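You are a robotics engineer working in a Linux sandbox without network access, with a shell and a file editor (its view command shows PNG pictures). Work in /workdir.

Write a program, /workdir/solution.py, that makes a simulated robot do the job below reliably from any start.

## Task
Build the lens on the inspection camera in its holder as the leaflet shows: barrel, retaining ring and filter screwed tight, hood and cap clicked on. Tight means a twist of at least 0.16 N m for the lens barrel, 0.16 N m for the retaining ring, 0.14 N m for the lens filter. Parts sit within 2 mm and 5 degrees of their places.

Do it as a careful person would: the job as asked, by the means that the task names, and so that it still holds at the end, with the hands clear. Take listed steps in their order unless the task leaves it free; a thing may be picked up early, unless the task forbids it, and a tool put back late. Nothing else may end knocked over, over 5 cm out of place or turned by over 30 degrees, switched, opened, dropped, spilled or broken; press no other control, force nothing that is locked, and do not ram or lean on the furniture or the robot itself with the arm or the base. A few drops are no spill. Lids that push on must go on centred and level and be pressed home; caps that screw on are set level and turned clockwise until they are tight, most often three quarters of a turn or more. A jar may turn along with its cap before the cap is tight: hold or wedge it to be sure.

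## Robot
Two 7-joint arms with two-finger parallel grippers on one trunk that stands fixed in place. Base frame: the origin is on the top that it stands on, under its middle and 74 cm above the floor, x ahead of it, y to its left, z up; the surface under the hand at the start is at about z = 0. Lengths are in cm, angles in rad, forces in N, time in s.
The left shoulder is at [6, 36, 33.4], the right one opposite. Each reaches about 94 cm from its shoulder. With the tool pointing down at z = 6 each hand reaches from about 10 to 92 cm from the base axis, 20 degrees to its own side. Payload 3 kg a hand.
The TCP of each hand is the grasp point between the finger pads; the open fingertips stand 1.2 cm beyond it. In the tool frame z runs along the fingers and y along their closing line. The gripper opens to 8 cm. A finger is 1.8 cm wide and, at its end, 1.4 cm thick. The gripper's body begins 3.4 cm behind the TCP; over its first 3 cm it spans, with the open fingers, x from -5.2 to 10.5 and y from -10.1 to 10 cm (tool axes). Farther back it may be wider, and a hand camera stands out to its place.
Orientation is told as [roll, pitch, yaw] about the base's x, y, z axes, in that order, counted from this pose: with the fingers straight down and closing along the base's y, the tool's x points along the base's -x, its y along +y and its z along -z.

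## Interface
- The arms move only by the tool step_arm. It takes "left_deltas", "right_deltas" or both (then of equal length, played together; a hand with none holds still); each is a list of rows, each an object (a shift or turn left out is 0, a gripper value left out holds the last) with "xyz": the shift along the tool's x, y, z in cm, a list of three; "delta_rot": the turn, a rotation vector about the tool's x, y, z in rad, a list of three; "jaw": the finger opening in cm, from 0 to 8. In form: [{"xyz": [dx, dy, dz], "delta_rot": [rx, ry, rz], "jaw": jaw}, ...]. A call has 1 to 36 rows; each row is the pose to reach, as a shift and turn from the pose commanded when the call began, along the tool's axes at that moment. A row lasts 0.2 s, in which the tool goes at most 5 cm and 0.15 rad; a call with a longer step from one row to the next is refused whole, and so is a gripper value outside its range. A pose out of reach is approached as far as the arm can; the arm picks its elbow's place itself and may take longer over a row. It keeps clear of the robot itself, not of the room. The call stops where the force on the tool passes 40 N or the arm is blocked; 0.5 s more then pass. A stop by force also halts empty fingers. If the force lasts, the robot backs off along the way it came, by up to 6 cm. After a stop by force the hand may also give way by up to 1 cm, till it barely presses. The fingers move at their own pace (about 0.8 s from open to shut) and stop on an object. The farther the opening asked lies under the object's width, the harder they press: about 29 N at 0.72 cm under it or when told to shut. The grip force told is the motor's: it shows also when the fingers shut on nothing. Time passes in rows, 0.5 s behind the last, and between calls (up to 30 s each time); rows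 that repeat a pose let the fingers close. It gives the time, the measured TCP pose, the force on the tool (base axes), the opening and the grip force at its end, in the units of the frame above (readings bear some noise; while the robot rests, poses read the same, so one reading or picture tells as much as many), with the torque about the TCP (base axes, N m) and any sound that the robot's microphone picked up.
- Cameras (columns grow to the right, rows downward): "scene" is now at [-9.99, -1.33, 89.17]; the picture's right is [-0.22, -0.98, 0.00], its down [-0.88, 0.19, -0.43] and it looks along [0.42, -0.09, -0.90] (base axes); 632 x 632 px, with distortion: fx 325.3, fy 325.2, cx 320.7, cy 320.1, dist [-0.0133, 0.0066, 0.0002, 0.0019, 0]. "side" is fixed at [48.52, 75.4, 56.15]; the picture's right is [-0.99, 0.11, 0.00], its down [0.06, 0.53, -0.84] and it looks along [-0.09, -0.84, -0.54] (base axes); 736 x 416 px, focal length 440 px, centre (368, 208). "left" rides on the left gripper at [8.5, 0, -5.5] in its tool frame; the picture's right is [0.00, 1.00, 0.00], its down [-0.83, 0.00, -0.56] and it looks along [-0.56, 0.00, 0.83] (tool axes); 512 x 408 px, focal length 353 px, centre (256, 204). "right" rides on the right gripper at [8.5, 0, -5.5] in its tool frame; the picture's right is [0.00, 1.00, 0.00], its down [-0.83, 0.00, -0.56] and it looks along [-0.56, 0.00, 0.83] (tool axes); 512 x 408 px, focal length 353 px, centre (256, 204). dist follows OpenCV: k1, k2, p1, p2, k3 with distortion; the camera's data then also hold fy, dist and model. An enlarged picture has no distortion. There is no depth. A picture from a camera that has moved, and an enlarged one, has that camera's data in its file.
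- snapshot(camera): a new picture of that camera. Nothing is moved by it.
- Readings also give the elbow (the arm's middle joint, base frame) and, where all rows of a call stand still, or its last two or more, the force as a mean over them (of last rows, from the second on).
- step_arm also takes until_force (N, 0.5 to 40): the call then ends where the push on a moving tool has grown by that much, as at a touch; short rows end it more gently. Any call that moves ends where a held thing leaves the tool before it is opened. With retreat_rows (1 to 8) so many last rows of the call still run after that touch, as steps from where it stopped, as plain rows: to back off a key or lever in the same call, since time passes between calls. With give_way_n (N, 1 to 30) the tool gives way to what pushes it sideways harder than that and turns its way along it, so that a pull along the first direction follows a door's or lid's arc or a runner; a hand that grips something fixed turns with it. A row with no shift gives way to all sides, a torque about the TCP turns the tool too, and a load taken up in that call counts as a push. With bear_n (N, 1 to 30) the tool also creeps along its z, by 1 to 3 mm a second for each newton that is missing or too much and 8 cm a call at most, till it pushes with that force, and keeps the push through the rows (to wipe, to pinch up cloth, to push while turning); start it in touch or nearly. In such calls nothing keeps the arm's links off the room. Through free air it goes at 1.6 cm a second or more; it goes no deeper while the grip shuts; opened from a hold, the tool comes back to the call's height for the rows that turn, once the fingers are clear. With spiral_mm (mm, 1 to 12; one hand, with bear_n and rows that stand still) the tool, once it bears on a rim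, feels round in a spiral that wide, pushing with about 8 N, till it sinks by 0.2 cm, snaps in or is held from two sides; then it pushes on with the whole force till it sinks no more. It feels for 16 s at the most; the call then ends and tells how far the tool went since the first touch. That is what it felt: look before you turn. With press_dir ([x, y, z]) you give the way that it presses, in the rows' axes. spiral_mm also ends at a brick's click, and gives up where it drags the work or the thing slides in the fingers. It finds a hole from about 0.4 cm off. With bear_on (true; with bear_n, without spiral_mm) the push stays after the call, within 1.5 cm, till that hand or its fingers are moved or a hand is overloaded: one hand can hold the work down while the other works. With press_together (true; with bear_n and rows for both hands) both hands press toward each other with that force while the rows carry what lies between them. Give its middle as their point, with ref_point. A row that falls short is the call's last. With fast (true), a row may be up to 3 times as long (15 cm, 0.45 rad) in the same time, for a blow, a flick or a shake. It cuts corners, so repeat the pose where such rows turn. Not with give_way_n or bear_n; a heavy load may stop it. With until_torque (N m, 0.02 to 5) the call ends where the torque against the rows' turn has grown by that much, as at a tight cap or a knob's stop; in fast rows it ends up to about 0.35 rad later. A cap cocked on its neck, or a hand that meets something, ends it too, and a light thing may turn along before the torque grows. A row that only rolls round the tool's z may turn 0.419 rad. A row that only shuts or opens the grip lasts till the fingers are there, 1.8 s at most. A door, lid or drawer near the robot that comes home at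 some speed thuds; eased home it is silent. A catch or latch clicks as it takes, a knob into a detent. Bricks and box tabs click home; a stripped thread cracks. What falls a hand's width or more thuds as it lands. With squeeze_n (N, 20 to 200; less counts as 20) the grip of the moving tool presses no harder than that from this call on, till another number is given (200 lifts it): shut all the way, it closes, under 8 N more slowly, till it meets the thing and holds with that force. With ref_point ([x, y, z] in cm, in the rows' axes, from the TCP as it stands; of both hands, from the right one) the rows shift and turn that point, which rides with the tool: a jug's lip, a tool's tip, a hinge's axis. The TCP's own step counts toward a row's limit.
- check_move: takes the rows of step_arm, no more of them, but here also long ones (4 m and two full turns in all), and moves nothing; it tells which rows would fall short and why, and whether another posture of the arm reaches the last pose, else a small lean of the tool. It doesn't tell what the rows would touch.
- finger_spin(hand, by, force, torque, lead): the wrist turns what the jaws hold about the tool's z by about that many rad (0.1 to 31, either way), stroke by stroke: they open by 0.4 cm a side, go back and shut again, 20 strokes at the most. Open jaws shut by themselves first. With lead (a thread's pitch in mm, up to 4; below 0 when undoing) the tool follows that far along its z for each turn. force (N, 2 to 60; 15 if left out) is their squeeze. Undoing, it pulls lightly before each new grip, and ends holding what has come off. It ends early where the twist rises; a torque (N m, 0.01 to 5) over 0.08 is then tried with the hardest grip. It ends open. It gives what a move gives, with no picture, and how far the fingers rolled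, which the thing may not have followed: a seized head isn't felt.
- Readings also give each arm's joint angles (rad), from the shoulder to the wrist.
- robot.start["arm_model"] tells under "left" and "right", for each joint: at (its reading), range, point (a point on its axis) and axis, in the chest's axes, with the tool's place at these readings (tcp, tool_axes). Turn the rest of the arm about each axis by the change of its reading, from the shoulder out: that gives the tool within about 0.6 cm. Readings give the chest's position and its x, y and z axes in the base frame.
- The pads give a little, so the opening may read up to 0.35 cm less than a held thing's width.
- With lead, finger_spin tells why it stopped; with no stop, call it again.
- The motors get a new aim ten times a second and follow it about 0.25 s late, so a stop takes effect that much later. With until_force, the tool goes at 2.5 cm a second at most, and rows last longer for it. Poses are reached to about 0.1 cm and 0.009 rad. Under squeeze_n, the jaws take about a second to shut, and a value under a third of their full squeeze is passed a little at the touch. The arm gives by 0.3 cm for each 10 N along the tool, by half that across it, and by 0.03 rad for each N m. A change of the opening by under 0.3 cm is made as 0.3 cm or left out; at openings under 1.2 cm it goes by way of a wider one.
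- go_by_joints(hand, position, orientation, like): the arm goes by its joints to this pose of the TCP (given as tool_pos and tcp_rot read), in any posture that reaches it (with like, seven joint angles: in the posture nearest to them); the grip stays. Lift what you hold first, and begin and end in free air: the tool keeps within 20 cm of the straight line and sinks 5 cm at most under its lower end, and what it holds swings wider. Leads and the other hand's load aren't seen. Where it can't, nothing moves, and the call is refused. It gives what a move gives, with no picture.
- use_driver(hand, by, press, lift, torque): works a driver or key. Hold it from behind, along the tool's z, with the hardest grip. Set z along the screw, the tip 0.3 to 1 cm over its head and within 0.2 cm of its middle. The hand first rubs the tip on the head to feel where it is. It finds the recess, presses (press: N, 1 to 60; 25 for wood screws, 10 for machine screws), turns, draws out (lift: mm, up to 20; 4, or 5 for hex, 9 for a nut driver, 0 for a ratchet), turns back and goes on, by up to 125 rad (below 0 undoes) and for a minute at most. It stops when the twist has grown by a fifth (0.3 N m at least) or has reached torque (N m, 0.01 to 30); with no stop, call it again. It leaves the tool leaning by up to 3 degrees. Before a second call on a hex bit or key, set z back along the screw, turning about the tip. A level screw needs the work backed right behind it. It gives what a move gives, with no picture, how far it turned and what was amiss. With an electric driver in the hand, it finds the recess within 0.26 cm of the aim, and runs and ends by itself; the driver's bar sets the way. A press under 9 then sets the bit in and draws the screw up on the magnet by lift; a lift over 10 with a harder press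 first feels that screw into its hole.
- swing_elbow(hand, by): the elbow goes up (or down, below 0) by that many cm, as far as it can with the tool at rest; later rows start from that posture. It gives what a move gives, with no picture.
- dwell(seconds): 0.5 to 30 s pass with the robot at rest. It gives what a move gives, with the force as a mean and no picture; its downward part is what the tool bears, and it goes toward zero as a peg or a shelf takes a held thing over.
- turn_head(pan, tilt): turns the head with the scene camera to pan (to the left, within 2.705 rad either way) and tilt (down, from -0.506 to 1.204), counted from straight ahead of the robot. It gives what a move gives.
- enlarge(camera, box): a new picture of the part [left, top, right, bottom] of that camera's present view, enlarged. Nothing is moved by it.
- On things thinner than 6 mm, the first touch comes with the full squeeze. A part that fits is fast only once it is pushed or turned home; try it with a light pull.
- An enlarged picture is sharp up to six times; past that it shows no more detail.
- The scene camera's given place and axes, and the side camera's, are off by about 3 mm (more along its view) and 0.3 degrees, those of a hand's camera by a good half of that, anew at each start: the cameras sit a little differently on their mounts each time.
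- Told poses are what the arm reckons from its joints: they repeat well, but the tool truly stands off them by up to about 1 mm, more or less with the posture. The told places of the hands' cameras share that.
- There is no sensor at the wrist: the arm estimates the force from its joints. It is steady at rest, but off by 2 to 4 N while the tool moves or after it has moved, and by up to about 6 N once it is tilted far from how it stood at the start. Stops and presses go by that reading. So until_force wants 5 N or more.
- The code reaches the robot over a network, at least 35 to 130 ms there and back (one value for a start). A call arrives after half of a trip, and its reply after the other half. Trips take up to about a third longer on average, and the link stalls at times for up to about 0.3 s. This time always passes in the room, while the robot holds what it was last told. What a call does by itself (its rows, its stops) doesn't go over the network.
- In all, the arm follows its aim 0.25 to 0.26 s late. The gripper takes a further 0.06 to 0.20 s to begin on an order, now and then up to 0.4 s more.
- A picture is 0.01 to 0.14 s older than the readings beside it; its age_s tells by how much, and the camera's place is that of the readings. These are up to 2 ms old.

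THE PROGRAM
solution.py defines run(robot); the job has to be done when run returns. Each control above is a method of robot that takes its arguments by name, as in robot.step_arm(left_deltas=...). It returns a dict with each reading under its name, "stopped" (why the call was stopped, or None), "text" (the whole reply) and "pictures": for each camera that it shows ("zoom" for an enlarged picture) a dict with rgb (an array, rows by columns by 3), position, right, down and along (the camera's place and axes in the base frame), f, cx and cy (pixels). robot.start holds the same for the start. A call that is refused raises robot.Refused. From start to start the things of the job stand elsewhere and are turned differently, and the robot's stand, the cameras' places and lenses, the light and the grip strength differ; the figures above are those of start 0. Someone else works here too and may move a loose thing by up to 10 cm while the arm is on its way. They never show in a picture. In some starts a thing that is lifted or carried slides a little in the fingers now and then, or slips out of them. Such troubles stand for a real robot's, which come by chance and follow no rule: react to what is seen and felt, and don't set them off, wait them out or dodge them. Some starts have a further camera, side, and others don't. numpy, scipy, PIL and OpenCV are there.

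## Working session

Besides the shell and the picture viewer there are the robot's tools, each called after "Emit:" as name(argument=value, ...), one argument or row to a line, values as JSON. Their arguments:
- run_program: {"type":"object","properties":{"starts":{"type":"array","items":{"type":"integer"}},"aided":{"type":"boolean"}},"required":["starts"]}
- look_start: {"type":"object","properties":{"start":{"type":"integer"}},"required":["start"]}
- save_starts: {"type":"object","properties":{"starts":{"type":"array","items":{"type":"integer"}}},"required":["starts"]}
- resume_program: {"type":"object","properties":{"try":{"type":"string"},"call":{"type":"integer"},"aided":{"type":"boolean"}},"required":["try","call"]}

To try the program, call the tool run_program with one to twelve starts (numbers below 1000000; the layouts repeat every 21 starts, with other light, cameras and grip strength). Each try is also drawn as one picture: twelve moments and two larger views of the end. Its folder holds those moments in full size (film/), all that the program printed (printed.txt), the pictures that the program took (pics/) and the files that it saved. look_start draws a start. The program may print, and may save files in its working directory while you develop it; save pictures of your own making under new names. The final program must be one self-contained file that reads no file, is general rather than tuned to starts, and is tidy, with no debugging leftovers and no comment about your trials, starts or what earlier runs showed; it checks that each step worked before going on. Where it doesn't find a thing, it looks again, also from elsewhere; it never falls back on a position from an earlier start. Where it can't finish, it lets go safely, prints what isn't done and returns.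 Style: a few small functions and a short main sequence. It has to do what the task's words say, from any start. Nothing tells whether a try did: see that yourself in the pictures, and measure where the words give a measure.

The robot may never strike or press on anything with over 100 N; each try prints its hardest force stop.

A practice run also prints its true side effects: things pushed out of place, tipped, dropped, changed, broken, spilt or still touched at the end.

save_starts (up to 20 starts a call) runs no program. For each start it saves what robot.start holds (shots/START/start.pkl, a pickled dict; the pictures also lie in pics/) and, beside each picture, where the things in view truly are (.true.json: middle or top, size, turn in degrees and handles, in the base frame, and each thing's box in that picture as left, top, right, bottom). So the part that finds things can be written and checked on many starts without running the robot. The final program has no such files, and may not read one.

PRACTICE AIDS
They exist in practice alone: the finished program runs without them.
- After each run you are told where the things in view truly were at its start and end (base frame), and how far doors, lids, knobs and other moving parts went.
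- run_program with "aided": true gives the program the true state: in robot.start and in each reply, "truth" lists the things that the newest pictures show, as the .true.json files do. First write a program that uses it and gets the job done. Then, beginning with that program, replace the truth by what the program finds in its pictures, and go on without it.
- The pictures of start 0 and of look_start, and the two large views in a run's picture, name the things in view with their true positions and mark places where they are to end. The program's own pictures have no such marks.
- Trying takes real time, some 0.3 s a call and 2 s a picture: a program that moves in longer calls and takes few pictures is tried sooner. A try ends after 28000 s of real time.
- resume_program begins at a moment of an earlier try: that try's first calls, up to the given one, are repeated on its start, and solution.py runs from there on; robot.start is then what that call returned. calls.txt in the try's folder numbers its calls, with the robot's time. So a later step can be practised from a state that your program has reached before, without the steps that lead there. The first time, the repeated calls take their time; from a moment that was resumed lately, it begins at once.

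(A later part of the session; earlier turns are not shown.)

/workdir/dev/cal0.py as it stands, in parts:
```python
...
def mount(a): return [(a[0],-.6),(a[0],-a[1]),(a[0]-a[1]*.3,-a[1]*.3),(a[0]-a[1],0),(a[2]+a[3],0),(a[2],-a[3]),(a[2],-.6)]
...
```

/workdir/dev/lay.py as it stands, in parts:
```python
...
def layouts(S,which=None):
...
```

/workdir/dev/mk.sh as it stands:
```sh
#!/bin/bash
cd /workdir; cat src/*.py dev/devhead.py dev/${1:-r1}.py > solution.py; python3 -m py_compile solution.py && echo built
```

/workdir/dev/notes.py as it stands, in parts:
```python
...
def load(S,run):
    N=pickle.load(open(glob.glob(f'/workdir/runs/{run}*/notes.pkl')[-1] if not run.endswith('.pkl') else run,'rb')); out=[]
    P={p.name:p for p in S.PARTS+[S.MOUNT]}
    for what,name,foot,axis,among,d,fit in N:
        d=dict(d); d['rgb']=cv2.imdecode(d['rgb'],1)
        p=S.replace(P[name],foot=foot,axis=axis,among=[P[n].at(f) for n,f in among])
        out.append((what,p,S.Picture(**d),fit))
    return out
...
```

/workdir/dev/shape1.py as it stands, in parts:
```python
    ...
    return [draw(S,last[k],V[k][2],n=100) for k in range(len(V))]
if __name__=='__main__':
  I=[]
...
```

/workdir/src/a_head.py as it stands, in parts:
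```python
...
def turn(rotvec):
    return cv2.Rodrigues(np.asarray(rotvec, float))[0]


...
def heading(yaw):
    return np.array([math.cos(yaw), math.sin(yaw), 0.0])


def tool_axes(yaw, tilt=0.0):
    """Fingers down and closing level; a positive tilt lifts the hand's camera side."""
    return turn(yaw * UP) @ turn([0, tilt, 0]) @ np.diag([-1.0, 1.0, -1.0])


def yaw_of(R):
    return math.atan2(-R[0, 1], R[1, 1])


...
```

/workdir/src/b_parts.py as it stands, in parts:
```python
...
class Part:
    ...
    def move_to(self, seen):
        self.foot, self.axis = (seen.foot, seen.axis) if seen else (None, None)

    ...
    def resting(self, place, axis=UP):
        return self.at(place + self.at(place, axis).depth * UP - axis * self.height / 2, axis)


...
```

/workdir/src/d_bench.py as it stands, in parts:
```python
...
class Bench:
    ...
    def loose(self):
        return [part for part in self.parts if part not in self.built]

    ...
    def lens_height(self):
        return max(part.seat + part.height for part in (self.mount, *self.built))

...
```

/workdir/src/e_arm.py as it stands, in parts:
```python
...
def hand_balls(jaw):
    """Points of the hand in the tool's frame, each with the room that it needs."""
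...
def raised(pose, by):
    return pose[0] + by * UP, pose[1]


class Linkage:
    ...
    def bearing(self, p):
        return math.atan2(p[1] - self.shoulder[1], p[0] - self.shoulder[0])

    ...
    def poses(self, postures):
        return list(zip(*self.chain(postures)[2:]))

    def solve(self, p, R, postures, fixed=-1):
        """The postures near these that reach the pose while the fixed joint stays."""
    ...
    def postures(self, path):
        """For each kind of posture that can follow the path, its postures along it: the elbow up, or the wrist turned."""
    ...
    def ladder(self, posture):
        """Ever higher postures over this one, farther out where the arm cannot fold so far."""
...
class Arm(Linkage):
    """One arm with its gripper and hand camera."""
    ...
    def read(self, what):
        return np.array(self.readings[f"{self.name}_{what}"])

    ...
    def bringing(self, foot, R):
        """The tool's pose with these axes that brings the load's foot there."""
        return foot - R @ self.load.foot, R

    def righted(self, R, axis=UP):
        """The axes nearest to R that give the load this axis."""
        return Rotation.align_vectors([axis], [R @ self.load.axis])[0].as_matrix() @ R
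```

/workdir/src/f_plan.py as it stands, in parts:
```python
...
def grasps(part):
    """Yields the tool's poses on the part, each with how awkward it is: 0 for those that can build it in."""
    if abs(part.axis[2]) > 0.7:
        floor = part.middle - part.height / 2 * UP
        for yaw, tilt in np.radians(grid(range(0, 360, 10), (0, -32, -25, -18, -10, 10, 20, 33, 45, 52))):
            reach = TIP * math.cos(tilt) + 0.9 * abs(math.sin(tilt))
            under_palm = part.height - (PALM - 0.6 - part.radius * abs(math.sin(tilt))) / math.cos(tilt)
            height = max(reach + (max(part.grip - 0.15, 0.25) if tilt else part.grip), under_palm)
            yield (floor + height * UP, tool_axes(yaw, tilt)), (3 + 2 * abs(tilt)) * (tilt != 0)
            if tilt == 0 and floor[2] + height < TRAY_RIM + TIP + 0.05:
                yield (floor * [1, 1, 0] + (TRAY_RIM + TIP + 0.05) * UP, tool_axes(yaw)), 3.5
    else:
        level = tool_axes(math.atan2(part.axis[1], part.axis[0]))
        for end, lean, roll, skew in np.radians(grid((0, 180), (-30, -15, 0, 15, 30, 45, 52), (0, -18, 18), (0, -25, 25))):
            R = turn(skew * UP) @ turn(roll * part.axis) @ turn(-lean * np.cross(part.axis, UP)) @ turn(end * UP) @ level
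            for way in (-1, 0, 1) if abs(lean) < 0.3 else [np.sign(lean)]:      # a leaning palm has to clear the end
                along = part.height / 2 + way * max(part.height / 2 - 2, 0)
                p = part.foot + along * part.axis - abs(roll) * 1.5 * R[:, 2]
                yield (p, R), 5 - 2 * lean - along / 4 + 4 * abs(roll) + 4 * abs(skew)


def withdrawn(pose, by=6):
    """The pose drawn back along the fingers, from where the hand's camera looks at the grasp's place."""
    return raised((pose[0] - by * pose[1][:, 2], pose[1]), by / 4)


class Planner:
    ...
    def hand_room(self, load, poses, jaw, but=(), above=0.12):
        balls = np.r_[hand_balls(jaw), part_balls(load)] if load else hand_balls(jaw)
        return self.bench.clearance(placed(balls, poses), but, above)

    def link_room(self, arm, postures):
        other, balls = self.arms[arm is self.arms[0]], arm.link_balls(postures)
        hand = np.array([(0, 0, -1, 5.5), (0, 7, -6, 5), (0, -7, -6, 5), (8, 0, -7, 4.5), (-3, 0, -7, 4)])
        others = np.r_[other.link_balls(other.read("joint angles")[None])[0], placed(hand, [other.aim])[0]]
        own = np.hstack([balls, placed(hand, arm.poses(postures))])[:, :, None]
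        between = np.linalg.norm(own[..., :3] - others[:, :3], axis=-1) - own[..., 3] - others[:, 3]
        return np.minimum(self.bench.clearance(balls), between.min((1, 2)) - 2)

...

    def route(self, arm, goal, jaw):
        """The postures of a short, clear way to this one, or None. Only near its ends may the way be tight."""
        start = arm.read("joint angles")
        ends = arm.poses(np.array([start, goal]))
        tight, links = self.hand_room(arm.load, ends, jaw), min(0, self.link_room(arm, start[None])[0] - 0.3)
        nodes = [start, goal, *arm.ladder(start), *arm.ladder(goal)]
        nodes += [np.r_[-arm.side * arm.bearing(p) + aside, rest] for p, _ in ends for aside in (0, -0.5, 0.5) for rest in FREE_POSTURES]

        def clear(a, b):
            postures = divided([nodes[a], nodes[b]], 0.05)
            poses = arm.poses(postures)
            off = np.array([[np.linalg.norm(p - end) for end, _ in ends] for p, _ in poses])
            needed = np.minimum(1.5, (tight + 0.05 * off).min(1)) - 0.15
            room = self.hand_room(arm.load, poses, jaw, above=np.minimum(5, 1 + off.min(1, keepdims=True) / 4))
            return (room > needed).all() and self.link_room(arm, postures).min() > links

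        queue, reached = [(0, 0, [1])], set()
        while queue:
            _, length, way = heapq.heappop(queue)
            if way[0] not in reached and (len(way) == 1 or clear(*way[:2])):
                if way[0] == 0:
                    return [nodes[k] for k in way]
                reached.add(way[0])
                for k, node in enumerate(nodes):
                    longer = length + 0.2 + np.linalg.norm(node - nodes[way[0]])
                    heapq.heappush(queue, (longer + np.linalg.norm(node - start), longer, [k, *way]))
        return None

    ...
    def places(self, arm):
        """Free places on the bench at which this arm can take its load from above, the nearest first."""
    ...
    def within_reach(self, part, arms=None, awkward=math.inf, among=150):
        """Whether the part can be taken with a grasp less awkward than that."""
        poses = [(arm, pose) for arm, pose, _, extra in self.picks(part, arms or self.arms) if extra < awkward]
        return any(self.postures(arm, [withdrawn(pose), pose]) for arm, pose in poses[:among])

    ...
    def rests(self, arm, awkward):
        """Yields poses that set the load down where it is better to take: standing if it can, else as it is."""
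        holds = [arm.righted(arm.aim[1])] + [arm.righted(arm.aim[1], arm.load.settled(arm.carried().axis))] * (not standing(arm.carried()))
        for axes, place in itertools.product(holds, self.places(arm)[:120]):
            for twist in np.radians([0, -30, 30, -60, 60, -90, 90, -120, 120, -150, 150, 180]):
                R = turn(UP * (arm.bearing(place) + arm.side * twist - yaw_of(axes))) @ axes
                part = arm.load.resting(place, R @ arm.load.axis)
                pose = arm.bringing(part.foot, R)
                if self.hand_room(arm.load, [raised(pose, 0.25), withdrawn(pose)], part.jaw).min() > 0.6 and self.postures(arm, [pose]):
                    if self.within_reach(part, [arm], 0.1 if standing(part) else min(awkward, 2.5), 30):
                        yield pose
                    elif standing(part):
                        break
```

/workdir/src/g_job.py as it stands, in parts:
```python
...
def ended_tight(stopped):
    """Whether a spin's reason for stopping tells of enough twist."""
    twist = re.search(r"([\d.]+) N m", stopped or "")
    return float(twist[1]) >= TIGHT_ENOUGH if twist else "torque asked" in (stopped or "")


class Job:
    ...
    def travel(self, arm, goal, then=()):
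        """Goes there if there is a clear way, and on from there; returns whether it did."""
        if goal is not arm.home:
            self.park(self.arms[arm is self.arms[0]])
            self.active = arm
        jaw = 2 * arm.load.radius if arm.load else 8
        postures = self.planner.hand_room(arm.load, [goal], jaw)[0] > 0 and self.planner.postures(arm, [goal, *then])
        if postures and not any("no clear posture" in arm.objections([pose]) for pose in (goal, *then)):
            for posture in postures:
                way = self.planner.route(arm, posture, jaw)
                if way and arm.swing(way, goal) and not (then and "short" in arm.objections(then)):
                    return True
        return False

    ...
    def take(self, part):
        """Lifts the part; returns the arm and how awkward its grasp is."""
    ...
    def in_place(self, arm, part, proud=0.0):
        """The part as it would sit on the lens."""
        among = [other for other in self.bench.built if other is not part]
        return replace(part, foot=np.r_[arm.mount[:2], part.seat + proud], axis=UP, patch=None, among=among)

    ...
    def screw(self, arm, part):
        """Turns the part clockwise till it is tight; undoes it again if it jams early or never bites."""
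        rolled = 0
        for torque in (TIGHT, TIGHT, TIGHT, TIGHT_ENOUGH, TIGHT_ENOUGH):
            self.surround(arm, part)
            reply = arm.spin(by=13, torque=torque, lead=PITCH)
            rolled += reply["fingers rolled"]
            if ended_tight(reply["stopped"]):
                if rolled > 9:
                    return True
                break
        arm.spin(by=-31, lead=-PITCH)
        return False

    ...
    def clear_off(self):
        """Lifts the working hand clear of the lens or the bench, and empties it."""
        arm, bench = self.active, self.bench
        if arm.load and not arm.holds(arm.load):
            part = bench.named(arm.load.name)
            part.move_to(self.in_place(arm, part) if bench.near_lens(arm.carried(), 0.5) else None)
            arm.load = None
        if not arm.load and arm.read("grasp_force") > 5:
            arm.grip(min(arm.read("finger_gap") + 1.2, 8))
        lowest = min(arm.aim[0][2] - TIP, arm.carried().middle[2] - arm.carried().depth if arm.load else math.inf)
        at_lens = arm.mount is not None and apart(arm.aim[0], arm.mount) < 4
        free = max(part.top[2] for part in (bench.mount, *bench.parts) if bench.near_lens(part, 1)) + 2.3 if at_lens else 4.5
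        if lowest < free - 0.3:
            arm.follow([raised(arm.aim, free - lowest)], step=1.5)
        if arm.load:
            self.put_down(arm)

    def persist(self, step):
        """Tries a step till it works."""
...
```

```bash
cd /workdir && sed -i 's/at_lens = arm.mount is not None and apart(arm.aim\[0\], arm.mount) < 4/at_lens = bench.mount.foot is not None and apart(arm.aim[0], bench.mount.foot) < 4/' src/g_job.py && cat > dev/off.py <<'E'
# whole job offline: kinematics + planning only
from lay import *
S=src(); S.note=lambda *a:None
import itertools
def patch(job,r,L):
    S.log=lambda *a:L.append(a)
    J=S.Job
    J.inspect=lambda s,arm,part,pose:pose
    J.examine=lambda s,arm:None
    J.find_entry=lambda s,arm:np.r_[arm.mount[:2],s.bench.lens_height()]
    J.look_at_seat=lambda s,arm,part:(part,True)
    S.Arm.holds=lambda s,p:True
    def spin(s,**k):
        return {'fingers rolled':13,'stopped':'torque asked'}
    S.Arm.spin=spin
    oc=S.Job.__dict__.get('_click') or S.Job.click; S.Job._click=oc
    def click(s,arm,part): arm.snapped=True; return oc(s,arm,part)
    S.Job.click=click
    def locate(s): raise RuntimeError('locate')
    J.locate=locate
def play(n,r,job):
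    L=[]; r.n=0; r.t=0; patch(job,r,L); t0=time.time(); msg=''
    try:
        while job.bench.loose(): job.persist(job.build_next)
        job.persist(job.park)
    except (S.Trouble,RuntimeError) as e: msg=f'FAIL {e} {job.bench.loose()[0].name if job.bench.loose() else ""}'
    takes=[a for a in L if a[0]=='take']
    print(n,msg or 'ok','calls',r.n,'sim',round(r.t),'cpu',round(time.time()-t0),'mount',job.bench.mount.foot[:2],'extra takes',[(a[1],round(a[10],1)) for i,a in enumerate(takes) if any(b[1]==a[1] for b in takes[i+1:])],[str(a[2]) for a in L if a[0]=='TROUBLE'],flush=True)
    return L
if __name__=='__main__':
    S.log=lambda *a:None
    for n,r,job in layouts(S,[int(v) for v in sys.argv[1:]]):
        L=play(n,r,job)
        if os.environ.get('V'):
            for a in L:
                if not a[0].startswith('  '): print('   ',*a)
E
dev/mk.sh r1; timeout 500 python3 dev/off.py 0 1 2 3
```

```text
built
0 ok calls 343 sim 515 cpu 84 mount [ 30.95 -12.66] extra takes [('second lens cell', np.float64(0.0)), ('second lens cell', np.float64(0.0)), ('second lens cell', np.float64(0.0)), ('lens barrel', np.float64(2.4)), ('iris ring', np.float64(4.6)), ('scale ring', 3.5)] ['the lens is out of reach', 'the lens is out of reach', 'the lens is out of reach']
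1 FAIL there is no room to set the lens barrel down lens barrel calls 114 sim 154 cpu 53 mount [31.18  7.01] extra takes [] ['there is no room to set the lens barrel down', 'there is no room to set the lens barrel down', 'there is no room to set the lens barrel down', 'there is no room to set the lens barrel down', 'there is no room to set the lens barrel down', 'there is no room to set the lens barrel down', 'there is no room to set the lens barrel down', 'there is no room to set the lens barrel down']
2 FAIL the short spacer is out of reach short spacer calls 14 sim 19 cpu 23 mount [30.96  6.98] extra takes [] ['the short spacer is out of reach', 'the short spacer is out of reach', 'the short spacer is out of reach', 'the short spacer is out of reach', 'the short spacer is out of reach', 'the short spacer is out of reach', 'the short spacer is out of reach', 'the short spacer is out of reach']
3 FAIL there is no room to set the lens barrel down lens barrel calls 106 sim 139 cpu 51 mount [30.95  6.75] extra takes [] ['there is no room to set the lens barrel down', 'there is no room to set the lens barrel down', 'there is no room to set the lens barrel down', 'there is no room to set the lens barrel down', 'there is no room to set the lens barrel down', 'there is no room to set the lens barrel down', 'there is no room to set the lens barrel down', 'there is no room to set the lens barrel down']
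```

```bash
cd /workdir && cat > dev/dbg.py <<'E'
from off import *
S.log=lambda *a:None
n=int(sys.argv[1]); 
ot=S.Job.travel
def travel(s,arm,goal,then=()):
    ok=ot(s,arm,goal,then)
    if not ok:
        jaw=2*arm.load.radius if arm.load else 8
        P=s.planner.postures(arm,[goal,*then])
        print('travel fails',arm.name,arm.load and arm.load.name,'from',arm.aim[0],arm.aim[1][:,2],arm.read('joint angles'),'to',goal[0],goal[1][:,2],'room',s.planner.hand_room(arm.load,[arm.aim,goal],jaw),'postures',len(P),'ladder',[q[0] for q in arm.poses(np.array(arm.ladder(arm.read('joint angles'))))][:2])
        travel.k+=1
        if travel.k>int(sys.argv[2]): sys.exit()
    return ok
travel.k=0
S.Job.travel=travel
for n,r,job in layouts(S,[n]): play(n,r,job)
E
python3 dev/dbg.py 0 3 & python3 dev/dbg.py 3 3; wait
```

```text
travel fails left None from [45.99 50.02 37.  ] [ 0.  0. -1.] [-0.34 -0.4   0.    2.4  -0.    1.15 -0.  ] to [  9.9 -10.2   9.3] [ 0.  0. -1.] room [2.   1.57] postures 0 ladder [array([45.87, 49.98, 39.82]), array([45.87, 49.98, 43.81])]
travel fails left None from [45.99 50.02 37.  ] [ 0.  0. -1.] [-0.34 -0.4   0.    2.4  -0.    1.15 -0.  ] to [  9.9 -10.2   9.3] [ 0.  0. -1.] room [2. 2.] postures 0 ladder [array([45.87, 49.98, 39.82]), array([45.87, 49.98, 43.81])]
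travel fails left None from [45.99 50.02 37.  ] [ 0.  0. -1.] [-0.34 -0.4   0.    2.4  -0.    1.15 -0.  ] to [  9.9 -10.2   9.3] [ 0.  0. -1.] room [2. 2.] postures 0 ladder [array([45.87, 49.98, 39.82]), array([45.87, 49.98, 43.81])]
travel fails right None from [ 48.99 -32.98  37.  ] [ 0.  0. -1.] [ 0.07 -0.38  0.    2.38 -0.    1.15  0.  ] to [  9.9 -10.2   9.3] [ 0.  0. -1.] room [2. 2.] postures 1 ladder [array([ 48.86, -32.99,  39.84]), array([ 48.86, -32.99,  43.84])]
3 FAIL there is no room to set the lens barrel down lens barrel calls 106 sim 139 cpu 53 mount [30.95  6.75] extra takes [] ['there is no room to set the lens barrel down', 'there is no room to set the lens barrel down', 'there is no room to set the lens barrel down', 'there is no room to set the lens barrel down', 'there is no room to set the lens barrel down', 'there is no room to set the lens barrel down', 'there is no room to set the lens barrel down', 'there is no room to set the lens barrel down']
```

```bash
cd /workdir && cat > dev/t21.py <<'E'
from off import *
import collections
S.log=lambda *a:None
for n,r,job in layouts(S,[int(v) for v in sys.argv[1:]]):
    L=[]; patch(job,r,L); b=job.bench; P=job.planner
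    for p in b.parts[:7]: p.move_to(job.in_place(job.arms[0],p)); b.built.append(p)
    part=b.parts[7]; print(part.middle,part.axis)
    arm,awk=job.take(part); print(L[0]); print('load',arm.load.foot,arm.load.axis)
    axes=arm.righted(arm.aim[1]); print('tool z when righted',axes[:,2]); pl=P.places(arm); print(len(pl),pl[:5])
    C=collections.Counter()
    for place in pl[:30]:
        for twist in np.radians([0,-30,30,-60,60,-90,90,-120,120,-150,150,180]):
            R=S.turn(S.UP*(arm.bearing(place)+arm.side*twist-S.yaw_of(axes)))@axes
            q=arm.load.resting(place,R@arm.load.axis); pose=arm.bringing(q.foot,R)
            room=P.hand_room(arm.load,[S.raised(pose,.25),S.withdrawn(pose)],q.jaw)
            if room.min()<=.6: C['room',round(room.min(),1)]+=1
            elif not P.postures(arm,[pose]): C['post']+=1
            elif not P.within_reach(q,[arm],.1,30): C['reach']+=1
            else: C['ok']+=1
    print(C)
E
python3 dev/t21.py 3 & python3 dev/t21.py 1 >/tmp/o1; wait; cat /tmp/o1
```

```text
[ 38.31 -29.56   3.05] [-0.02 -1.   -0.04]
('take', 'lens barrel', 'left', 'twist', -0.48606353155821824, 'z', array([ 0.31, -0.01, -0.95]), 'jaw', np.float64(6.18), 'awkward', np.float64(5.231637061435917), array([ 38.16, -29.56,   3.5 ]))
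load [ 4.1  -0.    0.29] [-1.   -0.    0.04]
tool z when righted [ 0.29 -0.95  0.04]
189 [[ 14. -12.   0.]
 [ 14. -10.   0.]
 [ 12. -12.   0.]
 [ 14.  -8.   0.]
 [ 12. -10.   0.]]
Counter({('room', np.float64(-4.5)): 125, ('room', np.float64(-3.2)): 61, ('room', np.float64(-3.9)): 5, ('room', np.float64(-9.0)): 5, ('room', np.float64(-6.6)): 5, ('room', np.float64(-7.8)): 5, ('room', np.float64(-9.7)): 5, ('room', np.float64(-4.1)): 4, ('room', np.float64(-4.2)): 4, ('room', np.float64(-9.6)): 4, ('room', np.float64(-6.3)): 4, ('room', np.float64(-7.7)): 4, ('room', np.float64(-9.5)): 4, ('room', np.float64(-9.1)): 4, ('room', np.float64(-5.0)): 4, ('room', np.float64(-4.6)): 4, ('room', np.float64(-5.8)): 4, ('room', np.float64(-10.4)): 3, ('room', np.float64(-6.9)): 3, ('room', np.float64(-5.2)): 3, ('room', np.float64(-3.3)): 3, ('room', np.float64(-8.5)): 3, ('room', np.float64(-6.0)): 3, ('room', np.float64(-8.1)): 3, ('room', np.float64(-7.6)): 3, ('room', np.float64(-8.6)): 3, ('room', np.float64(-9.9)): 3, ('room', np.float64(-8.8)): 3, ('room', np.float64(-4.0)): 3, ('room', np.float64(-5.6)): 2, ('room', np.float64(-6.8)): 2, ('room', np.float64(-4.7)): 2, ('room', np.float64(-9.3)): 2, ('room', np.float64(-7.1)): 2, ('room', np.float64(-6.7)): 2, ('room', np.float64(-7.5)): 2, ('room', np.float64(-4.8)): 2, ('room', np.float64(-10.8)): 2, ('room', np.float64(-7.4)): 2, ('room', np.float64(-3.7)): 2, ('room', np.float64(-5.3)): 2, ('room', np.float64(-10.9)): 2, ('room', np.float64(-6.2)): 2, ('room', np.float64(-6.5)): 2, ('room', np.float64(-8.4)): 2, ('room', np.float64(-5.9)): 2, ('room', np.float64(-7.0)): 2, ('room', np.float64(-3.4)): 2, ('room', np.float64(-5.4)): 2, ('room', np.float64(-3.8)): 2, ('room', np.float64(-3.6)): 2, ('room', np.float64(-7.9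)): 2, ('room', np.float64(-10.2)): 1, ('room', np.float64(-8.0)): 1, ('room', np.float64(-11.0)): 1, ('room', np.float64(-5.1)): 1, ('room', np.float64(-6.4)): 1, ('room', np.float64(-10.0)): 1, ('room', np.float64(-3.5)): 1, ('room', np.float64(-4.4)): 1, ('room', np.float64(-10.6)): 1, ('room', np.float64(-5.5)): 1, ('room', np.float64(-8.9)): 1, ('room', np.float64(-13.4)): 1, ('room', np.float64(-9.8)): 1, ('room', np.float64(-8.2)): 1, ('room', np.float64(-11.6)): 1, ('room', np.float64(-8.7)): 1, ('room', np.float64(-6.1)): 1, ('room', np.float64(-7.2)): 1, ('room', np.float64(-7.3)): 1, ('room', np.float64(-11.7)): 1, ('room', np.float64(-9.2)): 1, ('room', np.float64(-5.7)): 1, ('room', np.float64(-4.3)): 1, ('room', np.float64(-11.2)): 1, ('room', np.float64(-8.3)): 1, ('room', np.float64(-10.1)): 1, ('room', np.float64(-11.4)): 1})
[  8.74 -21.82   2.25] [ 0.65 -0.75 -0.04]
('take', 'lens barrel', 'left', 'twist', 0.26661895332776053, 'z', array([-0.3 , -0.09, -0.95]), 'jaw', np.float64(6.18), 'awkward', np.float64(7.501966313430247), array([  7.5 , -20.2 ,   2.79]))
load [ 1.82 -0.    0.64] [-1.    0.   -0.09]
tool z when righted [ 0.01 -1.   -0.09]
205 [[ 10. -16.   0.]
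 [ 10. -14.   0.]
 [ 12. -16.   0.]
 [ 12. -14.   0.]
 [ 10. -12.   0.]]
Counter({('room', np.float64(-4.5)): 196, ('room', np.float64(-7.7)): 8, ('room', np.float64(-6.7)): 7, ('room', np.float64(-8.5)): 7, ('room', np.float64(-8.6)): 6, ('room', np.float64(-5.0)): 6, ('room', np.float64(-6.6)): 5, ('room', np.float64(-7.3)): 5, ('room', np.float64(-5.8)): 5, ('room', np.float64(-5.4)): 5, ('room', np.float64(-9.6)): 5, ('room', np.float64(-4.6)): 5, ('room', np.float64(-6.9)): 4, ('room', np.float64(-7.5)): 4, ('room', np.float64(-8.9)): 4, ('room', np.float64(-5.1)): 4, ('room', np.float64(-7.8)): 4, ('room', np.float64(-8.3)): 4, ('room', np.float64(-11.1)): 3, ('room', np.float64(-9.1)): 3, ('room', np.float64(-9.4)): 3, ('room', np.float64(-6.8)): 3, ('room', np.float64(-8.1)): 3, ('room', np.float64(-8.7)): 3, ('room', np.float64(-8.2)): 3, ('room', np.float64(-10.0)): 2, ('room', np.float64(-11.6)): 2, ('room', np.float64(-10.4)): 2, ('room', np.float64(-5.7)): 2, ('room', np.float64(-10.1)): 2, ('room', np.float64(-9.0)): 2, ('room', np.float64(-10.5)): 2, ('room', np.float64(-8.4)): 2, ('room', np.float64(-11.2)): 2, ('room', np.float64(-7.6)): 2, ('room', np.float64(-6.2)): 2, ('room', np.float64(-6.0)): 2, ('room', np.float64(-6.4)): 2, ('room', np.float64(-5.6)): 2, ('room', np.float64(-7.1)): 2, ('room', np.float64(-4.8)): 2, ('room', np.float64(-7.2)): 2, ('room', np.float64(-4.9)): 2, ('room', np.float64(-6.1)): 2, ('room', np.float64(-12.1)): 1, ('room', np.float64(-11.0)): 1, ('room', np.float64(-12.3)): 1, ('room', np.float64(-11.9)): 1, ('room', np.float64(-11.3)): 1, ('room', np.float64(-9.3)): 1, ('room', np.float64(-6.3)): 1, ('room', np.float64(-7.9)): 1, ('room', np.float64(-7.4)): 1, ('room', np.float64(-8.8)): 1, ('room', np.float64(-4.7)): 1,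 ('room', np.float64(-5.9)): 1, ('room', np.float64(-9.9)): 1, ('room', np.float64(-7.0)): 1, ('room', np.float64(-9.7)): 1, ('room', np.float64(-6.5)): 1, ('room', np.float64(-9.2)): 1})
```

```bash
cd /workdir && sed -i 's/axes=arm.righted(arm.aim\[1\]);/axes=arm.righted(arm.aim[1],arm.load.settled(arm.carried().axis)); print(arm.carried().axis,arm.load.settled(arm.carried().axis));/; s/round(room.min(),1)/int(room.min())/' dev/t21.py; python3 dev/t21.py 3 & python3 dev/t21.py 1 >/tmp/o1; wait; cat /tmp/o1
```

```text
[ 38.31 -29.56   3.05] [-0.02 -1.   -0.04]
('take', 'lens barrel', 'left', 'twist', -0.48606353155821824, 'z', array([ 0.31, -0.01, -0.95]), 'jaw', np.float64(6.18), 'awkward', np.float64(5.231637061435917), array([ 38.16, -29.56,   3.5 ]))
load [ 4.1  -0.    0.29] [-1.   -0.    0.04]
[-0.02 -1.   -0.04] [-0.02 -1.   -0.04]
tool z when righted [ 0.31 -0.01 -0.95]
189 [[ 14. -12.   0.]
 [ 14. -10.   0.]
 [ 12. -12.   0.]
 [ 14.  -8.   0.]
 [ 12. -10.   0.]]
Counter({('room', -1): 278, ('room', -2): 29, ('room', -3): 21, ('room', -4): 12, ('room', -5): 11, ('room', -6): 7, ('room', -7): 2})
[  8.74 -21.82   2.25] [ 0.65 -0.75 -0.04]
('take', 'lens barrel', 'left', 'twist', 0.26661895332776053, 'z', array([-0.3 , -0.09, -0.95]), 'jaw', np.float64(6.18), 'awkward', np.float64(7.501966313430247), array([  7.5 , -20.2 ,   2.79]))
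load [ 1.82 -0.    0.64] [-1.    0.   -0.09]
[ 0.31 -0.95  0.09] [ 0.32 -0.95 -0.04]
tool z when righted [-0.34  0.03 -0.94]
205 [[ 10. -16.   0.]
 [ 10. -14.   0.]
 [ 12. -16.   0.]
 [ 12. -14.   0.]
 [ 10. -12.   0.]]
Counter({('room', -1): 263, ('room', -2): 31, ('room', -3): 23, ('room', -4): 20, ('room', -5): 11, ('room', -6): 10, ('room', -8): 2})
```

```bash
cd /workdir && python3 - <<'E'
def sub(f,a,b,n=1):
    s=open(f).read(); assert s.count(a)>=1,(f,a); open(f,'w').write(s.replace(a,b) if n==0 else s.replace(a,b,n))
sub('src/f_plan.py','''                if self.hand_room(arm.load, [raised(pose, 0.25), withdrawn(pose)], part.jaw).min() > 0.6 and self.postures(arm, [pose]):
''','''                rooms = (self.hand_room(load, [raised(pose, by), withdrawn(pose)], part.jaw) for load, by in ((None, 0.1), (arm.load, 0.6)))
                if all(room.min() > 0.6 for room in rooms) and self.postures(arm, [pose]):
''')
sub('dev/dbg.py','    if not ok:','    if not ok and (arm.load or os.environ.get("ALL")):')
E
python3 dev/dbg.py 0 3 & python3 dev/off.py 3 1; wait
```

```text
travel fails right second lens cell from [  9.9 -10.2   4.3] [ 0.  0. -1.] [ 1.81  0.35 -0.61  2.69 -2.26 -0.25  1.23] to [34.6  -9.24 10.3 ] [ 0.  0. -1.] room [2.   1.53] postures 3 ladder [array([  9.91, -10.19,   7.32])]
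travel fails right second lens cell from [  9.9 -10.2   4.3] [ 0.  0. -1.] [ 1.81  0.35 -0.61  2.69 -2.26 -0.25  1.23] to [32.41 -7.87 10.3 ] [ 0.  0. -1.] room [2.   1.53] postures 3 ladder [array([  9.91, -10.19,   7.32])]
travel fails right second lens cell from [  9.9 -10.2   4.3] [ 0.  0. -1.] [ 1.81  0.35 -0.61  2.69 -2.26 -0.25  1.23] to [ 35.82 -11.53  10.3 ] [ 0.  0. -1.] room [2.   1.53] postures 3 ladder [array([  9.91, -10.19,   7.32])]
travel fails right second lens cell from [  9.9 -10.2   4.3] [ 0.  0. -1.] [ 1.81  0.35 -0.61  2.69 -2.26 -0.25  1.23] to [29.82 -7.79 10.3 ] [ 0.  0. -1.] room [2.   1.53] postures 3 ladder [array([  9.91, -10.19,   7.32])]
1 ok calls 274 sim 418 cpu 47 mount [31.18  7.01] extra takes [('lens barrel', np.float64(7.5)), ('lens barrel', np.float64(1.6))] []
3 ok calls 470 sim 642 cpu 109 mount [30.95  6.75] extra takes [('lens barrel', np.float64(5.2)), ('lens barrel', np.float64(2.4)), ('lens barrel', np.float64(2.4)), ('lens barrel', np.float64(2.4)), ('lens barrel', np.float64(2.4)), ('lens barrel', np.float64(2.4)), ('lens barrel', np.float64(2.4)), ('lens barrel', np.float64(2.4)), ('lens barrel', np.float64(2.4)), ('lens barrel', np.float64(2.4)), ('lens barrel', np.float64(2.4)), ('lens barrel', np.float64(2.4)), ('lens barrel', np.float64(2.4)), ('lens barrel', np.float64(2.4)), ('lens barrel', np.float64(2.4)), ('lens barrel', np.float64(2.4)), ('lens barrel', np.float64(2.4)), ('lens barrel', np.float64(2.4)), ('lens barrel', np.float64(2.4)), ('scale ring', np.float64(3.9))] ['the lens barrel cannot be taken from above', 'the lens barrel cannot be taken from above', 'the lens barrel cannot be taken from above']
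```

```bash
cd /workdir && python3 - <<'E'
def sub(f,a,b,n=1):
    s=open(f).read(); assert s.count(a)>=1,(f,a); open(f,'w').write(s.replace(a,b) if n==0 else s.replace(a,b,n))
sub('src/f_plan.py','''                yield (p, R), 5 - 2 * lean - along / 4 + 4 * abs(roll) + 4 * abs(skew)
''','''                stays_down = ((p + hand @ R.T - part.foot) @ part.axis).min() < 1      # the hand would meet the bench first
                yield (p, R), 5 - 2 * lean - along / 4 + 4 * abs(roll) + 4 * abs(skew) + 2 * stays_down
''')
sub('src/f_plan.py','''        level = tool_axes(math.atan2(part.axis[1], part.axis[0]))
''','''        level, hand = tool_axes(math.atan2(part.axis[1], part.axis[0])), hand_balls(8)[:, :3]
''')
sub('src/f_plan.py','''    def route(self, arm, goal, jaw):
        """The postures of a short, clear way to this one, or None. Only near its ends may the way be tight."""''','''    def route(self, arm, goal, jaw, height):
        """The postures of a short, clear way to this one, or None. Only near its ends may it be tight or under that height."""''')
sub('src/f_plan.py','np.minimum(5, 1 + off','np.minimum(height, 1 + off')
sub('src/g_job.py','''            for posture in postures:
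                way = self.planner.route(arm, posture, jaw)''','''            for height, posture in itertools.product((5, 1), postures):
                way = self.planner.route(arm, posture, jaw, height)''')
sub('dev/off.py','round(a[10],1)','round(float(a[10]),1)')
sub('dev/off.py','[str(a[2]) for a in L if a[0]==\'TROUBLE\']','set(str(a[2]) for a in L if a[0]==\'TROUBLE\')')
E
(python3 dev/off.py 0 4 5 6 7 8 9 10 11 12 > /tmp/o1 2>&1 &  python3 dev/off.py 3 13 14 15 16 17 18 19 20 1 >/tmp/o2 2>&1; wait) & sleep 570; cat /tmp/o1 /tmp/o2
```

```text
0 ok calls 287 sim 434 cpu 54 mount [ 30.95 -12.66] extra takes [('lens barrel', 2.9), ('iris ring', 4.6), ('scale ring', 3.5)] set()
4 ok calls 384 sim 575 cpu 143 mount [30.8  -2.77] extra takes [('aperture stop', 3.6), ('long spacer', 0.0), ('long spacer', 0.0), ('lens barrel', 6.0), ('lens barrel', 2.4), ('iris ring', 0.0), ('lens hood', 0.0), ('dust cap', 3.5)] {'the lens is out of reach'}
1 ok calls 274 sim 418 cpu 56 mount [31.18  7.01] extra takes [('lens barrel', 9.5), ('lens barrel', 1.6)] set()
3 ok calls 284 sim 421 cpu 33 mount [30.95  6.75] extra takes [('lens barrel', 7.2), ('lens barrel', 2.4), ('scale ring', 3.9)] set()
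13 ok calls 286 sim 427 cpu 58 mount [30.78  7.19] extra takes [('third lens cell', 0.0), ('lens barrel', 1.6), ('dust cap', 3.7)] {'the lens is out of reach'}
```

```bash
cd /workdir && cat /tmp/o1 /tmp/o2 | cut -c1-200; pkill -f dev/off.py; cat > dev/dbg.py <<'E'
from off import *
import faulthandler
S.log=lambda *a:None
n=int(sys.argv[1]); T0=time.time()
ot=S.Job.travel
def travel(s,arm,goal,then=()):
    t=time.time(); q=arm.read('joint angles'); ok=ot(s,arm,goal,then)
    if not ok and time.time()-t>.3:
        jaw=2*arm.load.radius if arm.load else 8
        P=s.planner.postures(arm,[goal,*then])
        print(round(time.time()-T0),'travel fails',round(time.time()-t,1),arm.name,arm.load and arm.load.name,'from',arm.aim[0],arm.aim[1][:,2],q,'to',goal[0],goal[1][:,2],'room',s.planner.hand_room(arm.load,[arm.aim,goal],jaw),'postures',len(P),'ladder',len(arm.ladder(q)),[len(arm.ladder(p)) for p in P],flush=True)
        travel.k+=1
        if travel.k>int(sys.argv[2]): sys.exit()
    return ok
travel.k=0
S.Job.travel=travel
op=patch
import off
def patch2(job,r,L):
    op(job,r,L); S.log=lambda *a:(L.append(a),a[0].startswith('  ') or print(round(time.time()-T0),*a,flush=True))
off.patch=patch2
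faulthandler.dump_traceback_later(int(os.environ.get('T',100)),exit=True)
for n,r,job in layouts(S,[n]): play(n,r,job)
E
python3 dev/dbg.py 5 8 >/tmp/o1 2>&1 & python3 dev/dbg.py 14 8 >/tmp/o2 2>&1; wait; cat /tmp/o1 /tmp/o2 | cut -c1-260
```

```text
0 ok calls 287 sim 434 cpu 54 mount [ 30.95 -12.66] extra takes [('lens barrel', 2.9), ('iris ring', 4.6), ('scale ring', 3.5)] set()
4 ok calls 384 sim 575 cpu 143 mount [30.8  -2.77] extra takes [('aperture stop', 3.6), ('long spacer', 0.0), ('long spacer', 0.0), ('lens barrel', 6.0), ('lens barrel', 2.4), ('iris ring', 0.0), ('le
1 ok calls 274 sim 418 cpu 56 mount [31.18  7.01] extra takes [('lens barrel', 9.5), ('lens barrel', 1.6)] set()
3 ok calls 284 sim 421 cpu 33 mount [30.95  6.75] extra takes [('lens barrel', 7.2), ('lens barrel', 2.4), ('scale ring', 3.9)] set()
13 ok calls 286 sim 427 cpu 58 mount [30.78  7.19] extra takes [('third lens cell', 0.0), ('lens barrel', 1.6), ('dust cap', 3.7)] {'the lens is out of reach'}
3 take rear lens cell left twist -0.01587808718872874 z [ 0.  0. -1.] jaw 4.8 awkward 0.0 [30.3 27.6  2.6]
6 take short spacer left twist -0.4301824319245199 z [ 0.  0. -1.] jaw 4.8 awkward 0.0 [47.7 39.4  1.8]
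8 take second lens cell left twist -0.02578062438583506 z [ 0.  0. -1.] jaw 4.8 awkward 0.0 [36.2 54.5  1.8]
10 take aperture stop left twist 1.122045221363851 z [ 0.  0. -1.] jaw 4.8 awkward 0.0 [38.2  4.6  1.8]
11 take third lens cell left twist -2.556192616119639 z [ 0.  0. -1.] jaw 4.8 awkward 0.0 [21.1 26.   2.6]
13 take long spacer left twist -0.5672714748101981 z [ 0.  0. -1.] jaw 8 awkward 0.0 [22.7  46.65  2.6 ]
15 take front lens cell left twist 0.13511681540172532 z [ 0.  0. -1.] jaw 4.8 awkward 0.0 [40.1 25.1  1.8]
16 take lens barrel right twist -3.0660956550982825 z [-0.49  0.1  -0.87] jaw 5.48 awkward 2.4028024488034028 [ 37.66 -40.04   2.16]
17 put down -1.0471975511965976 [-0.58 -0.67 -0.46] [ 38.  -42.    6.2]
17 take lens barrel right twist 0.6870148063051511 z [ 0.  0. -1.] jaw 6.18 awkward 0.0 [ 38.  -42.    7.2]
20 take iris ring right twist 0.00851479206417971 z [ 0.  0. -1.] jaw 6.199999999999999 awkward 0.0 [ 31.8 -20.8   2.7]
23 take scale ring right twist 1.0768710406678343 z [ 0.  0. -1.] jaw 6.1 awkward 0.0 [ 14.  -11.8   1.7]
26 take focus ring right twist -0.044640035966378 z [ 0.  0. -1.] jaw 6.220000000000001 awkward 0.0 [31.7 -8.   3.8]
30 travel fails 0.7 left None from [46.   50.01 37.  ] [ 0.  0. -1.] [-0.34 -0.4   0.    2.4   0.    1.15 -0.  ] to [11.1 12.7  9.2] [ 0.  0. -1.] room [2. 2.] postures 1 ladder 5 [1]
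30 travel fails 0.7 left None from [46.   50.01 37.  ] [ 0.  0. -1.] [-0.34 -0.4   0.    2.4   0.    1.15 -0.  ] to [11.1 12.7  9.2] [ 0.  0. -1.] room [2. 2.] postures 1 ladder 5 [1]
32 travel fails 1.3 left None from [46.   50.01 37.  ] [ 0.  0. -1.] [-0.34 -0.4   0.    2.4   0.    1.15 -0.  ] to [11.1 12.7  9.2] [ 0.  0. -1.] room [2. 2.] postures 2 ladder 5 [1, 1]
32 take retaining ring left twist -0.7389948571183877 z [ 0.  0. -1.] jaw 6.18 awkward 0.0 [11.1 12.7  1.7]
35 travel fails 2.8 left retaining ring from [11.1 12.7  4.2] [ 0.  0. -1.] [ 1.01  0.29  0.63  2.8   2.1  -0.2  -2.59] to [28.88  3.34 15.9 ] [ 0.  0. -1.] room [2.  1.5] postures 3 ladder 1 [5, 5, 5]
38 travel fails 2.7 left retaining ring from [11.1 12.7  4.2] [ 0.  0. -1.] [ 1.01  0.29  0.63  2.8   2.1  -0.2  -2.59] to [26.45  2.45 15.9 ] [ 0.  0. -1.] room [2.  1.5] postures 3 ladder 1 [5, 5, 5]
40 travel fails 2.7 left retaining ring from [11.1 12.7  4.2] [ 0.  0. -1.] [ 1.01  0.29  0.63  2.8   2.1  -0.2  -2.59] to [30.55  5.32 15.9 ] [ 0.  0. -1.] room [2.  1.5] postures 3 ladder 1 [5, 5, 5]
43 travel fails 2.6 left retaining ring from [11.1 12.7  4.2] [ 0.  0. -1.] [ 1.01  0.29  0.63  2.8   2.1  -0.2  -2.59] to [23.9  2.9 15.9] [ 0.  0. -1.] room [2.  1.5] postures 3 ladder 1 [5, 5, 5]
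45 travel fails 1.9 left retaining ring from [11.1 12.7  4.2] [ 0.  0. -1.] [ 1.01  0.29  0.63  2.8   2.1  -0.2  -2.59] to [31.    7.87 15.9 ] [ 0.  0. -1.] room [2.  1.5] postures 2 ladder 1 [5, 5]
47 travel fails 2.7 left retaining ring from [11.1 12.7  4.2] [ 0.  0. -1.] [ 1.01  0.29  0.63  2.8   2.1  -0.2  -2.59] to [21.92  4.56 15.9 ] [ 0.  0. -1.] room [2.  1.5] postures 3 ladder 1 [5, 5, 5]
3 take rear lens cell left twist 0.2892446534120333 z [ 0.  0. -1.] jaw 4.8 awkward 0.0 [39.2 26.1  2.6]
5 take short spacer left twist -0.755235794036206 z [ 0.  0. -1.] jaw 8 awkward 0.0 [ 7.09 16.85  1.8 ]
7 take second lens cell right twist 1.2036224929766774 z [ 0.  0. -1.] jaw 4.8 awkward 0.0 [25.2 13.9  2.6]
8 take aperture stop right twist -0.032953032831793294 z [ 0.  0. -1.] jaw 4.8 awkward 0.0 [17.9 -6.4  1.8]
10 take third lens cell left twist -0.0813408022096686 z [ 0.  0. -1.] jaw 4.8 awkward 0.0 [26.3 45.3  1.8]
11 take long spacer left twist 0.014446899167760513 z [ 0.  0. -1.] jaw 4.8 awkward 0.0 [47.2 28.1  1.8]
12 take front lens cell left twist 0.07444722910611912 z [ 0.  0. -1.] jaw 4.8 awkward 0.0 [34.3 16.7  2.6]
13 take lens barrel right twist -0.8028476863915629 z [ 0.05 -0.25 -0.97] jaw 6.18 awkward 5.973598775598299 [ 16.07 -21.4    2.16]
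18 travel fails 2.3 right lens barrel from [ 16.07 -21.4    4.66] [ 0.05 -0.25 -0.97] [ 0.87  0.37  0.51  2.8   2.31 -0.38 -2.71] to [15.46 -9.51  4.15] [ 0.18 -0.19 -0.97] room [1.05 2.  ] postures 2 ladder 1 [5, 5]
21 travel fails 2.4 right lens barrel from [ 16.07 -21.4    4.66] [ 0.05 -0.25 -0.97] [ 0.87  0.37  0.51  2.8   2.31 -0.38 -2.71] to [16.02 -8.58  4.15] [ 0.25 -0.07 -0.97] room [1.05 2.  ] postures 2 ladder 1 [5, 5]
24 travel fails 2.3 right lens barrel from [ 16.07 -21.4    4.66] [ 0.05 -0.25 -0.97] [ 0.87  0.37  0.51  2.8   2.31 -0.38 -2.71] to [15.49 -7.48  4.15] [ 0.18 -0.18 -0.97] room [1.05 2.  ] postures 2 ladder 1 [5, 5]
27 travel fails 2.2 right lens barrel from [ 16.07 -21.4    4.66] [ 0.05 -0.25 -0.97] [ 0.87  0.37  0.51  2.8   2.31 -0.38 -2.71] to [16.03 -6.54  4.15] [ 0.25 -0.07 -0.97] room [1.05 2.  ] postures 2 ladder 1 [5, 5]
31 travel fails 3.2 right lens barrel from [ 16.07 -21.4    4.66] [ 0.05 -0.25 -0.97] [ 0.87  0.37  0.51  2.8   2.31 -0.38 -2.71] to [13.58 -7.38  4.15] [ 0.19 -0.17 -0.97] room [1.05 1.81] postures 3 ladder 1 [5, 5, 5]
34 travel fails 2.3 right lens barrel from [ 16.07 -21.4    4.66] [ 0.05 -0.25 -0.97] [ 0.87  0.37  0.51  2.8   2.31 -0.38 -2.71] to [14.06 -6.41  4.15] [ 0.25 -0.05 -0.97] room [1.05 1.91] postures 2 ladder 1 [5, 5]
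37 travel fails 2.3 right lens barrel from [ 16.07 -21.4    4.66] [ 0.05 -0.25 -0.97] [ 0.87  0.37  0.51  2.8   2.31 -0.38 -2.71] to [17.39 -7.57  4.15] [ 0.17 -0.19 -0.97] room [1.05 1.95] postures 2 ladder 1 [5, 5]
42 travel fails 2.0 right lens barrel from [ 16.07 -21.4    4.66] [ 0.05 -0.25 -0.97] [ 0.87  0.37  0.51  2.8   2.31 -0.38 -2.71] to [16.66 -4.01  4.15] [ 0.08  0.25 -0.97] room [1.05 1.01] postures 2 ladder 1 [3, 3]
44 travel fails 2.2 right lens barrel from [ 16.07 -21.4    4.66] [ 0.05 -0.25 -0.97] [ 0.87  0.37  0.51  2.8   2.31 -0.38 -2.71] to [15.51 -5.46  4.15] [ 0.19 -0.18 -0.97] room [1.05 1.92] postures 2 ladder 1 [5, 5]
```

```bash
cd /workdir && cat > dev/t22.py <<'E'
from off import *
S.log=lambda *a:None
for n,r,job in layouts(S,[5]):
    for arm,q in ((job.arms[0],[1.01,0.29,0.63,2.8,2.1,-0.2,-2.59]),(job.arms[1],[0.87,0.37,0.51,2.8,2.31,-0.38,-2.71]),(job.arms[1],[1.81,0.35,-0.61,2.69,-2.26,-0.25,1.23])):
        q=np.array(q); print(arm.model['range'].T); (p,R),=arm.poses(q[None]); print(p)
        for fixed in (4,2,-1):
            for rise in (3,6,10):
                out=np.outer(np.arange(0,12,2),S.heading(arm.bearing(p)))
                h=arm.solve(p+rise*S.UP+out,R,np.tile(q,(6,1)),fixed); ok=np.isfinite(h[:,0]); print(fixed,rise,ok*1,h[ok][:1],job.planner.link_room(arm,h[ok]) if ok.any() else '')
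E
python3 dev/t22.py
```

```text
[[-2.86 -1.73 -2.86  0.1  -2.86 -0.58 -3.65]
 [ 2.86  1.73  2.86  3.04  2.86  3.12  2.08]]
[11.04 12.53  4.3 ]
4 3 [1 1 1 1 0 0] [[ 0.42  0.34  1.2   2.81  2.1  -0.38 -2.63]] [ 0.48 -0.45 -0.93 -0.89]
4 6 [0 0 0 0 0 0] [] 
4 10 [0 0 0 0 0 0] [] 
2 3 [1 1 1 1 1 1] [[ 0.88  0.22  0.63  2.7   2.65 -0.29 -3.27]] [2.   1.89 2.   2.   2.   2.  ]
2 6 [0 0 1 1 1 1] [[ 0.82  0.21  0.63  2.57  2.82 -0.42 -3.51]] [2. 2. 2. 2.]
2 10 [0 0 0 0 0 0] [] 
-1 3 [1 1 1 1 1 0] [[ 0.55  0.29  1.05  2.77  2.28 -0.33 -2.82]] [ 0.37 -0.28 -0.57 -0.39  0.18]
-1 6 [1 1 1 0 0 0] [[ 0.23  0.25  1.32  2.74  2.49 -0.41 -3.08]] [1.09 0.52 0.31]
-1 10 [1 0 0 0 0 0] [[-0.27  0.21  1.78  2.71  2.72 -0.51 -3.36]] [2.]
[[-2.86 -1.73 -2.86  0.1  -2.86 -0.58 -3.65]
 [ 2.86  1.73  2.86  3.04  2.86  3.12  2.08]]
[ 16.16 -21.51   4.65]
4 3 [1 0 0 0 0 0] [[ 0.44  0.34  0.92  2.83  2.31 -0.51 -2.73]] [2.]
4 6 [0 0 0 0 0 0] [] 
4 10 [0 0 0 0 0 0] [] 
2 3 [1 1 1 0 0 0] [[ 0.82  0.26  0.51  2.78  2.56 -0.44 -3.02]] [2. 2. 2.]
2 6 [1 0 0 0 0 0] [[ 0.76  0.15  0.51  2.77  2.74 -0.51 -3.25]] [2.]
2 10 [0 0 0 0 0 0] [] 
-1 3 [1 1 1 0 0 0] [[ 0.68  0.28  0.66  2.79  2.47 -0.46 -2.92]] [2. 2. 2.]
-1 6 [1 0 0 0 0 0] [[ 0.49  0.18  0.81  2.79  2.64 -0.53 -3.14]] [2.]
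-1 10 [0 0 0 0 0 0] [] 
[[-2.86 -1.73 -2.86  0.1  -2.86 -0.58 -3.65]
 [ 2.86  1.73  2.86  3.04  2.86  3.12  2.08]]
[  9.97 -10.28   4.16]
4 3 [1 1 1 1 0 0] [[ 2.22  0.35 -1.02  2.71 -2.26 -0.38  1.25]] [2.   2.   1.65 0.28]
4 6 [1 1 0 0 0 0] [[ 2.56  0.4  -1.36  2.72 -2.26 -0.51  1.27]] [2. 2.]
4 10 [0 0 0 0 0 0] [] 
2 3 [1 1 1 1 1 1] [[ 1.89  0.27 -0.61  2.64 -2.65 -0.32  1.7 ]] [2.   2.   2.   2.   1.98 1.05]
2 6 [0 0 1 1 1 0] [[ 1.94  0.27 -0.61  2.5  -2.8  -0.45  1.9 ]] [2. 2. 2.]
2 10 [0 0 0 0 0 0] [] 
-1 3 [1 1 1 1 1 0] [[ 2.11  0.31 -0.88  2.68 -2.4  -0.35  1.41]] [ 2.    2.    2.    0.89 -0.47]
-1 6 [1 1 1 0 0 0] [[ 2.37  0.27 -1.12  2.66 -2.55 -0.43  1.59]] [2. 2. 2.]
-1 10 [1 0 0 0 0 0] [[ 2.75  0.17 -1.43  2.63 -2.81 -0.52  1.9 ]] [2.]
```

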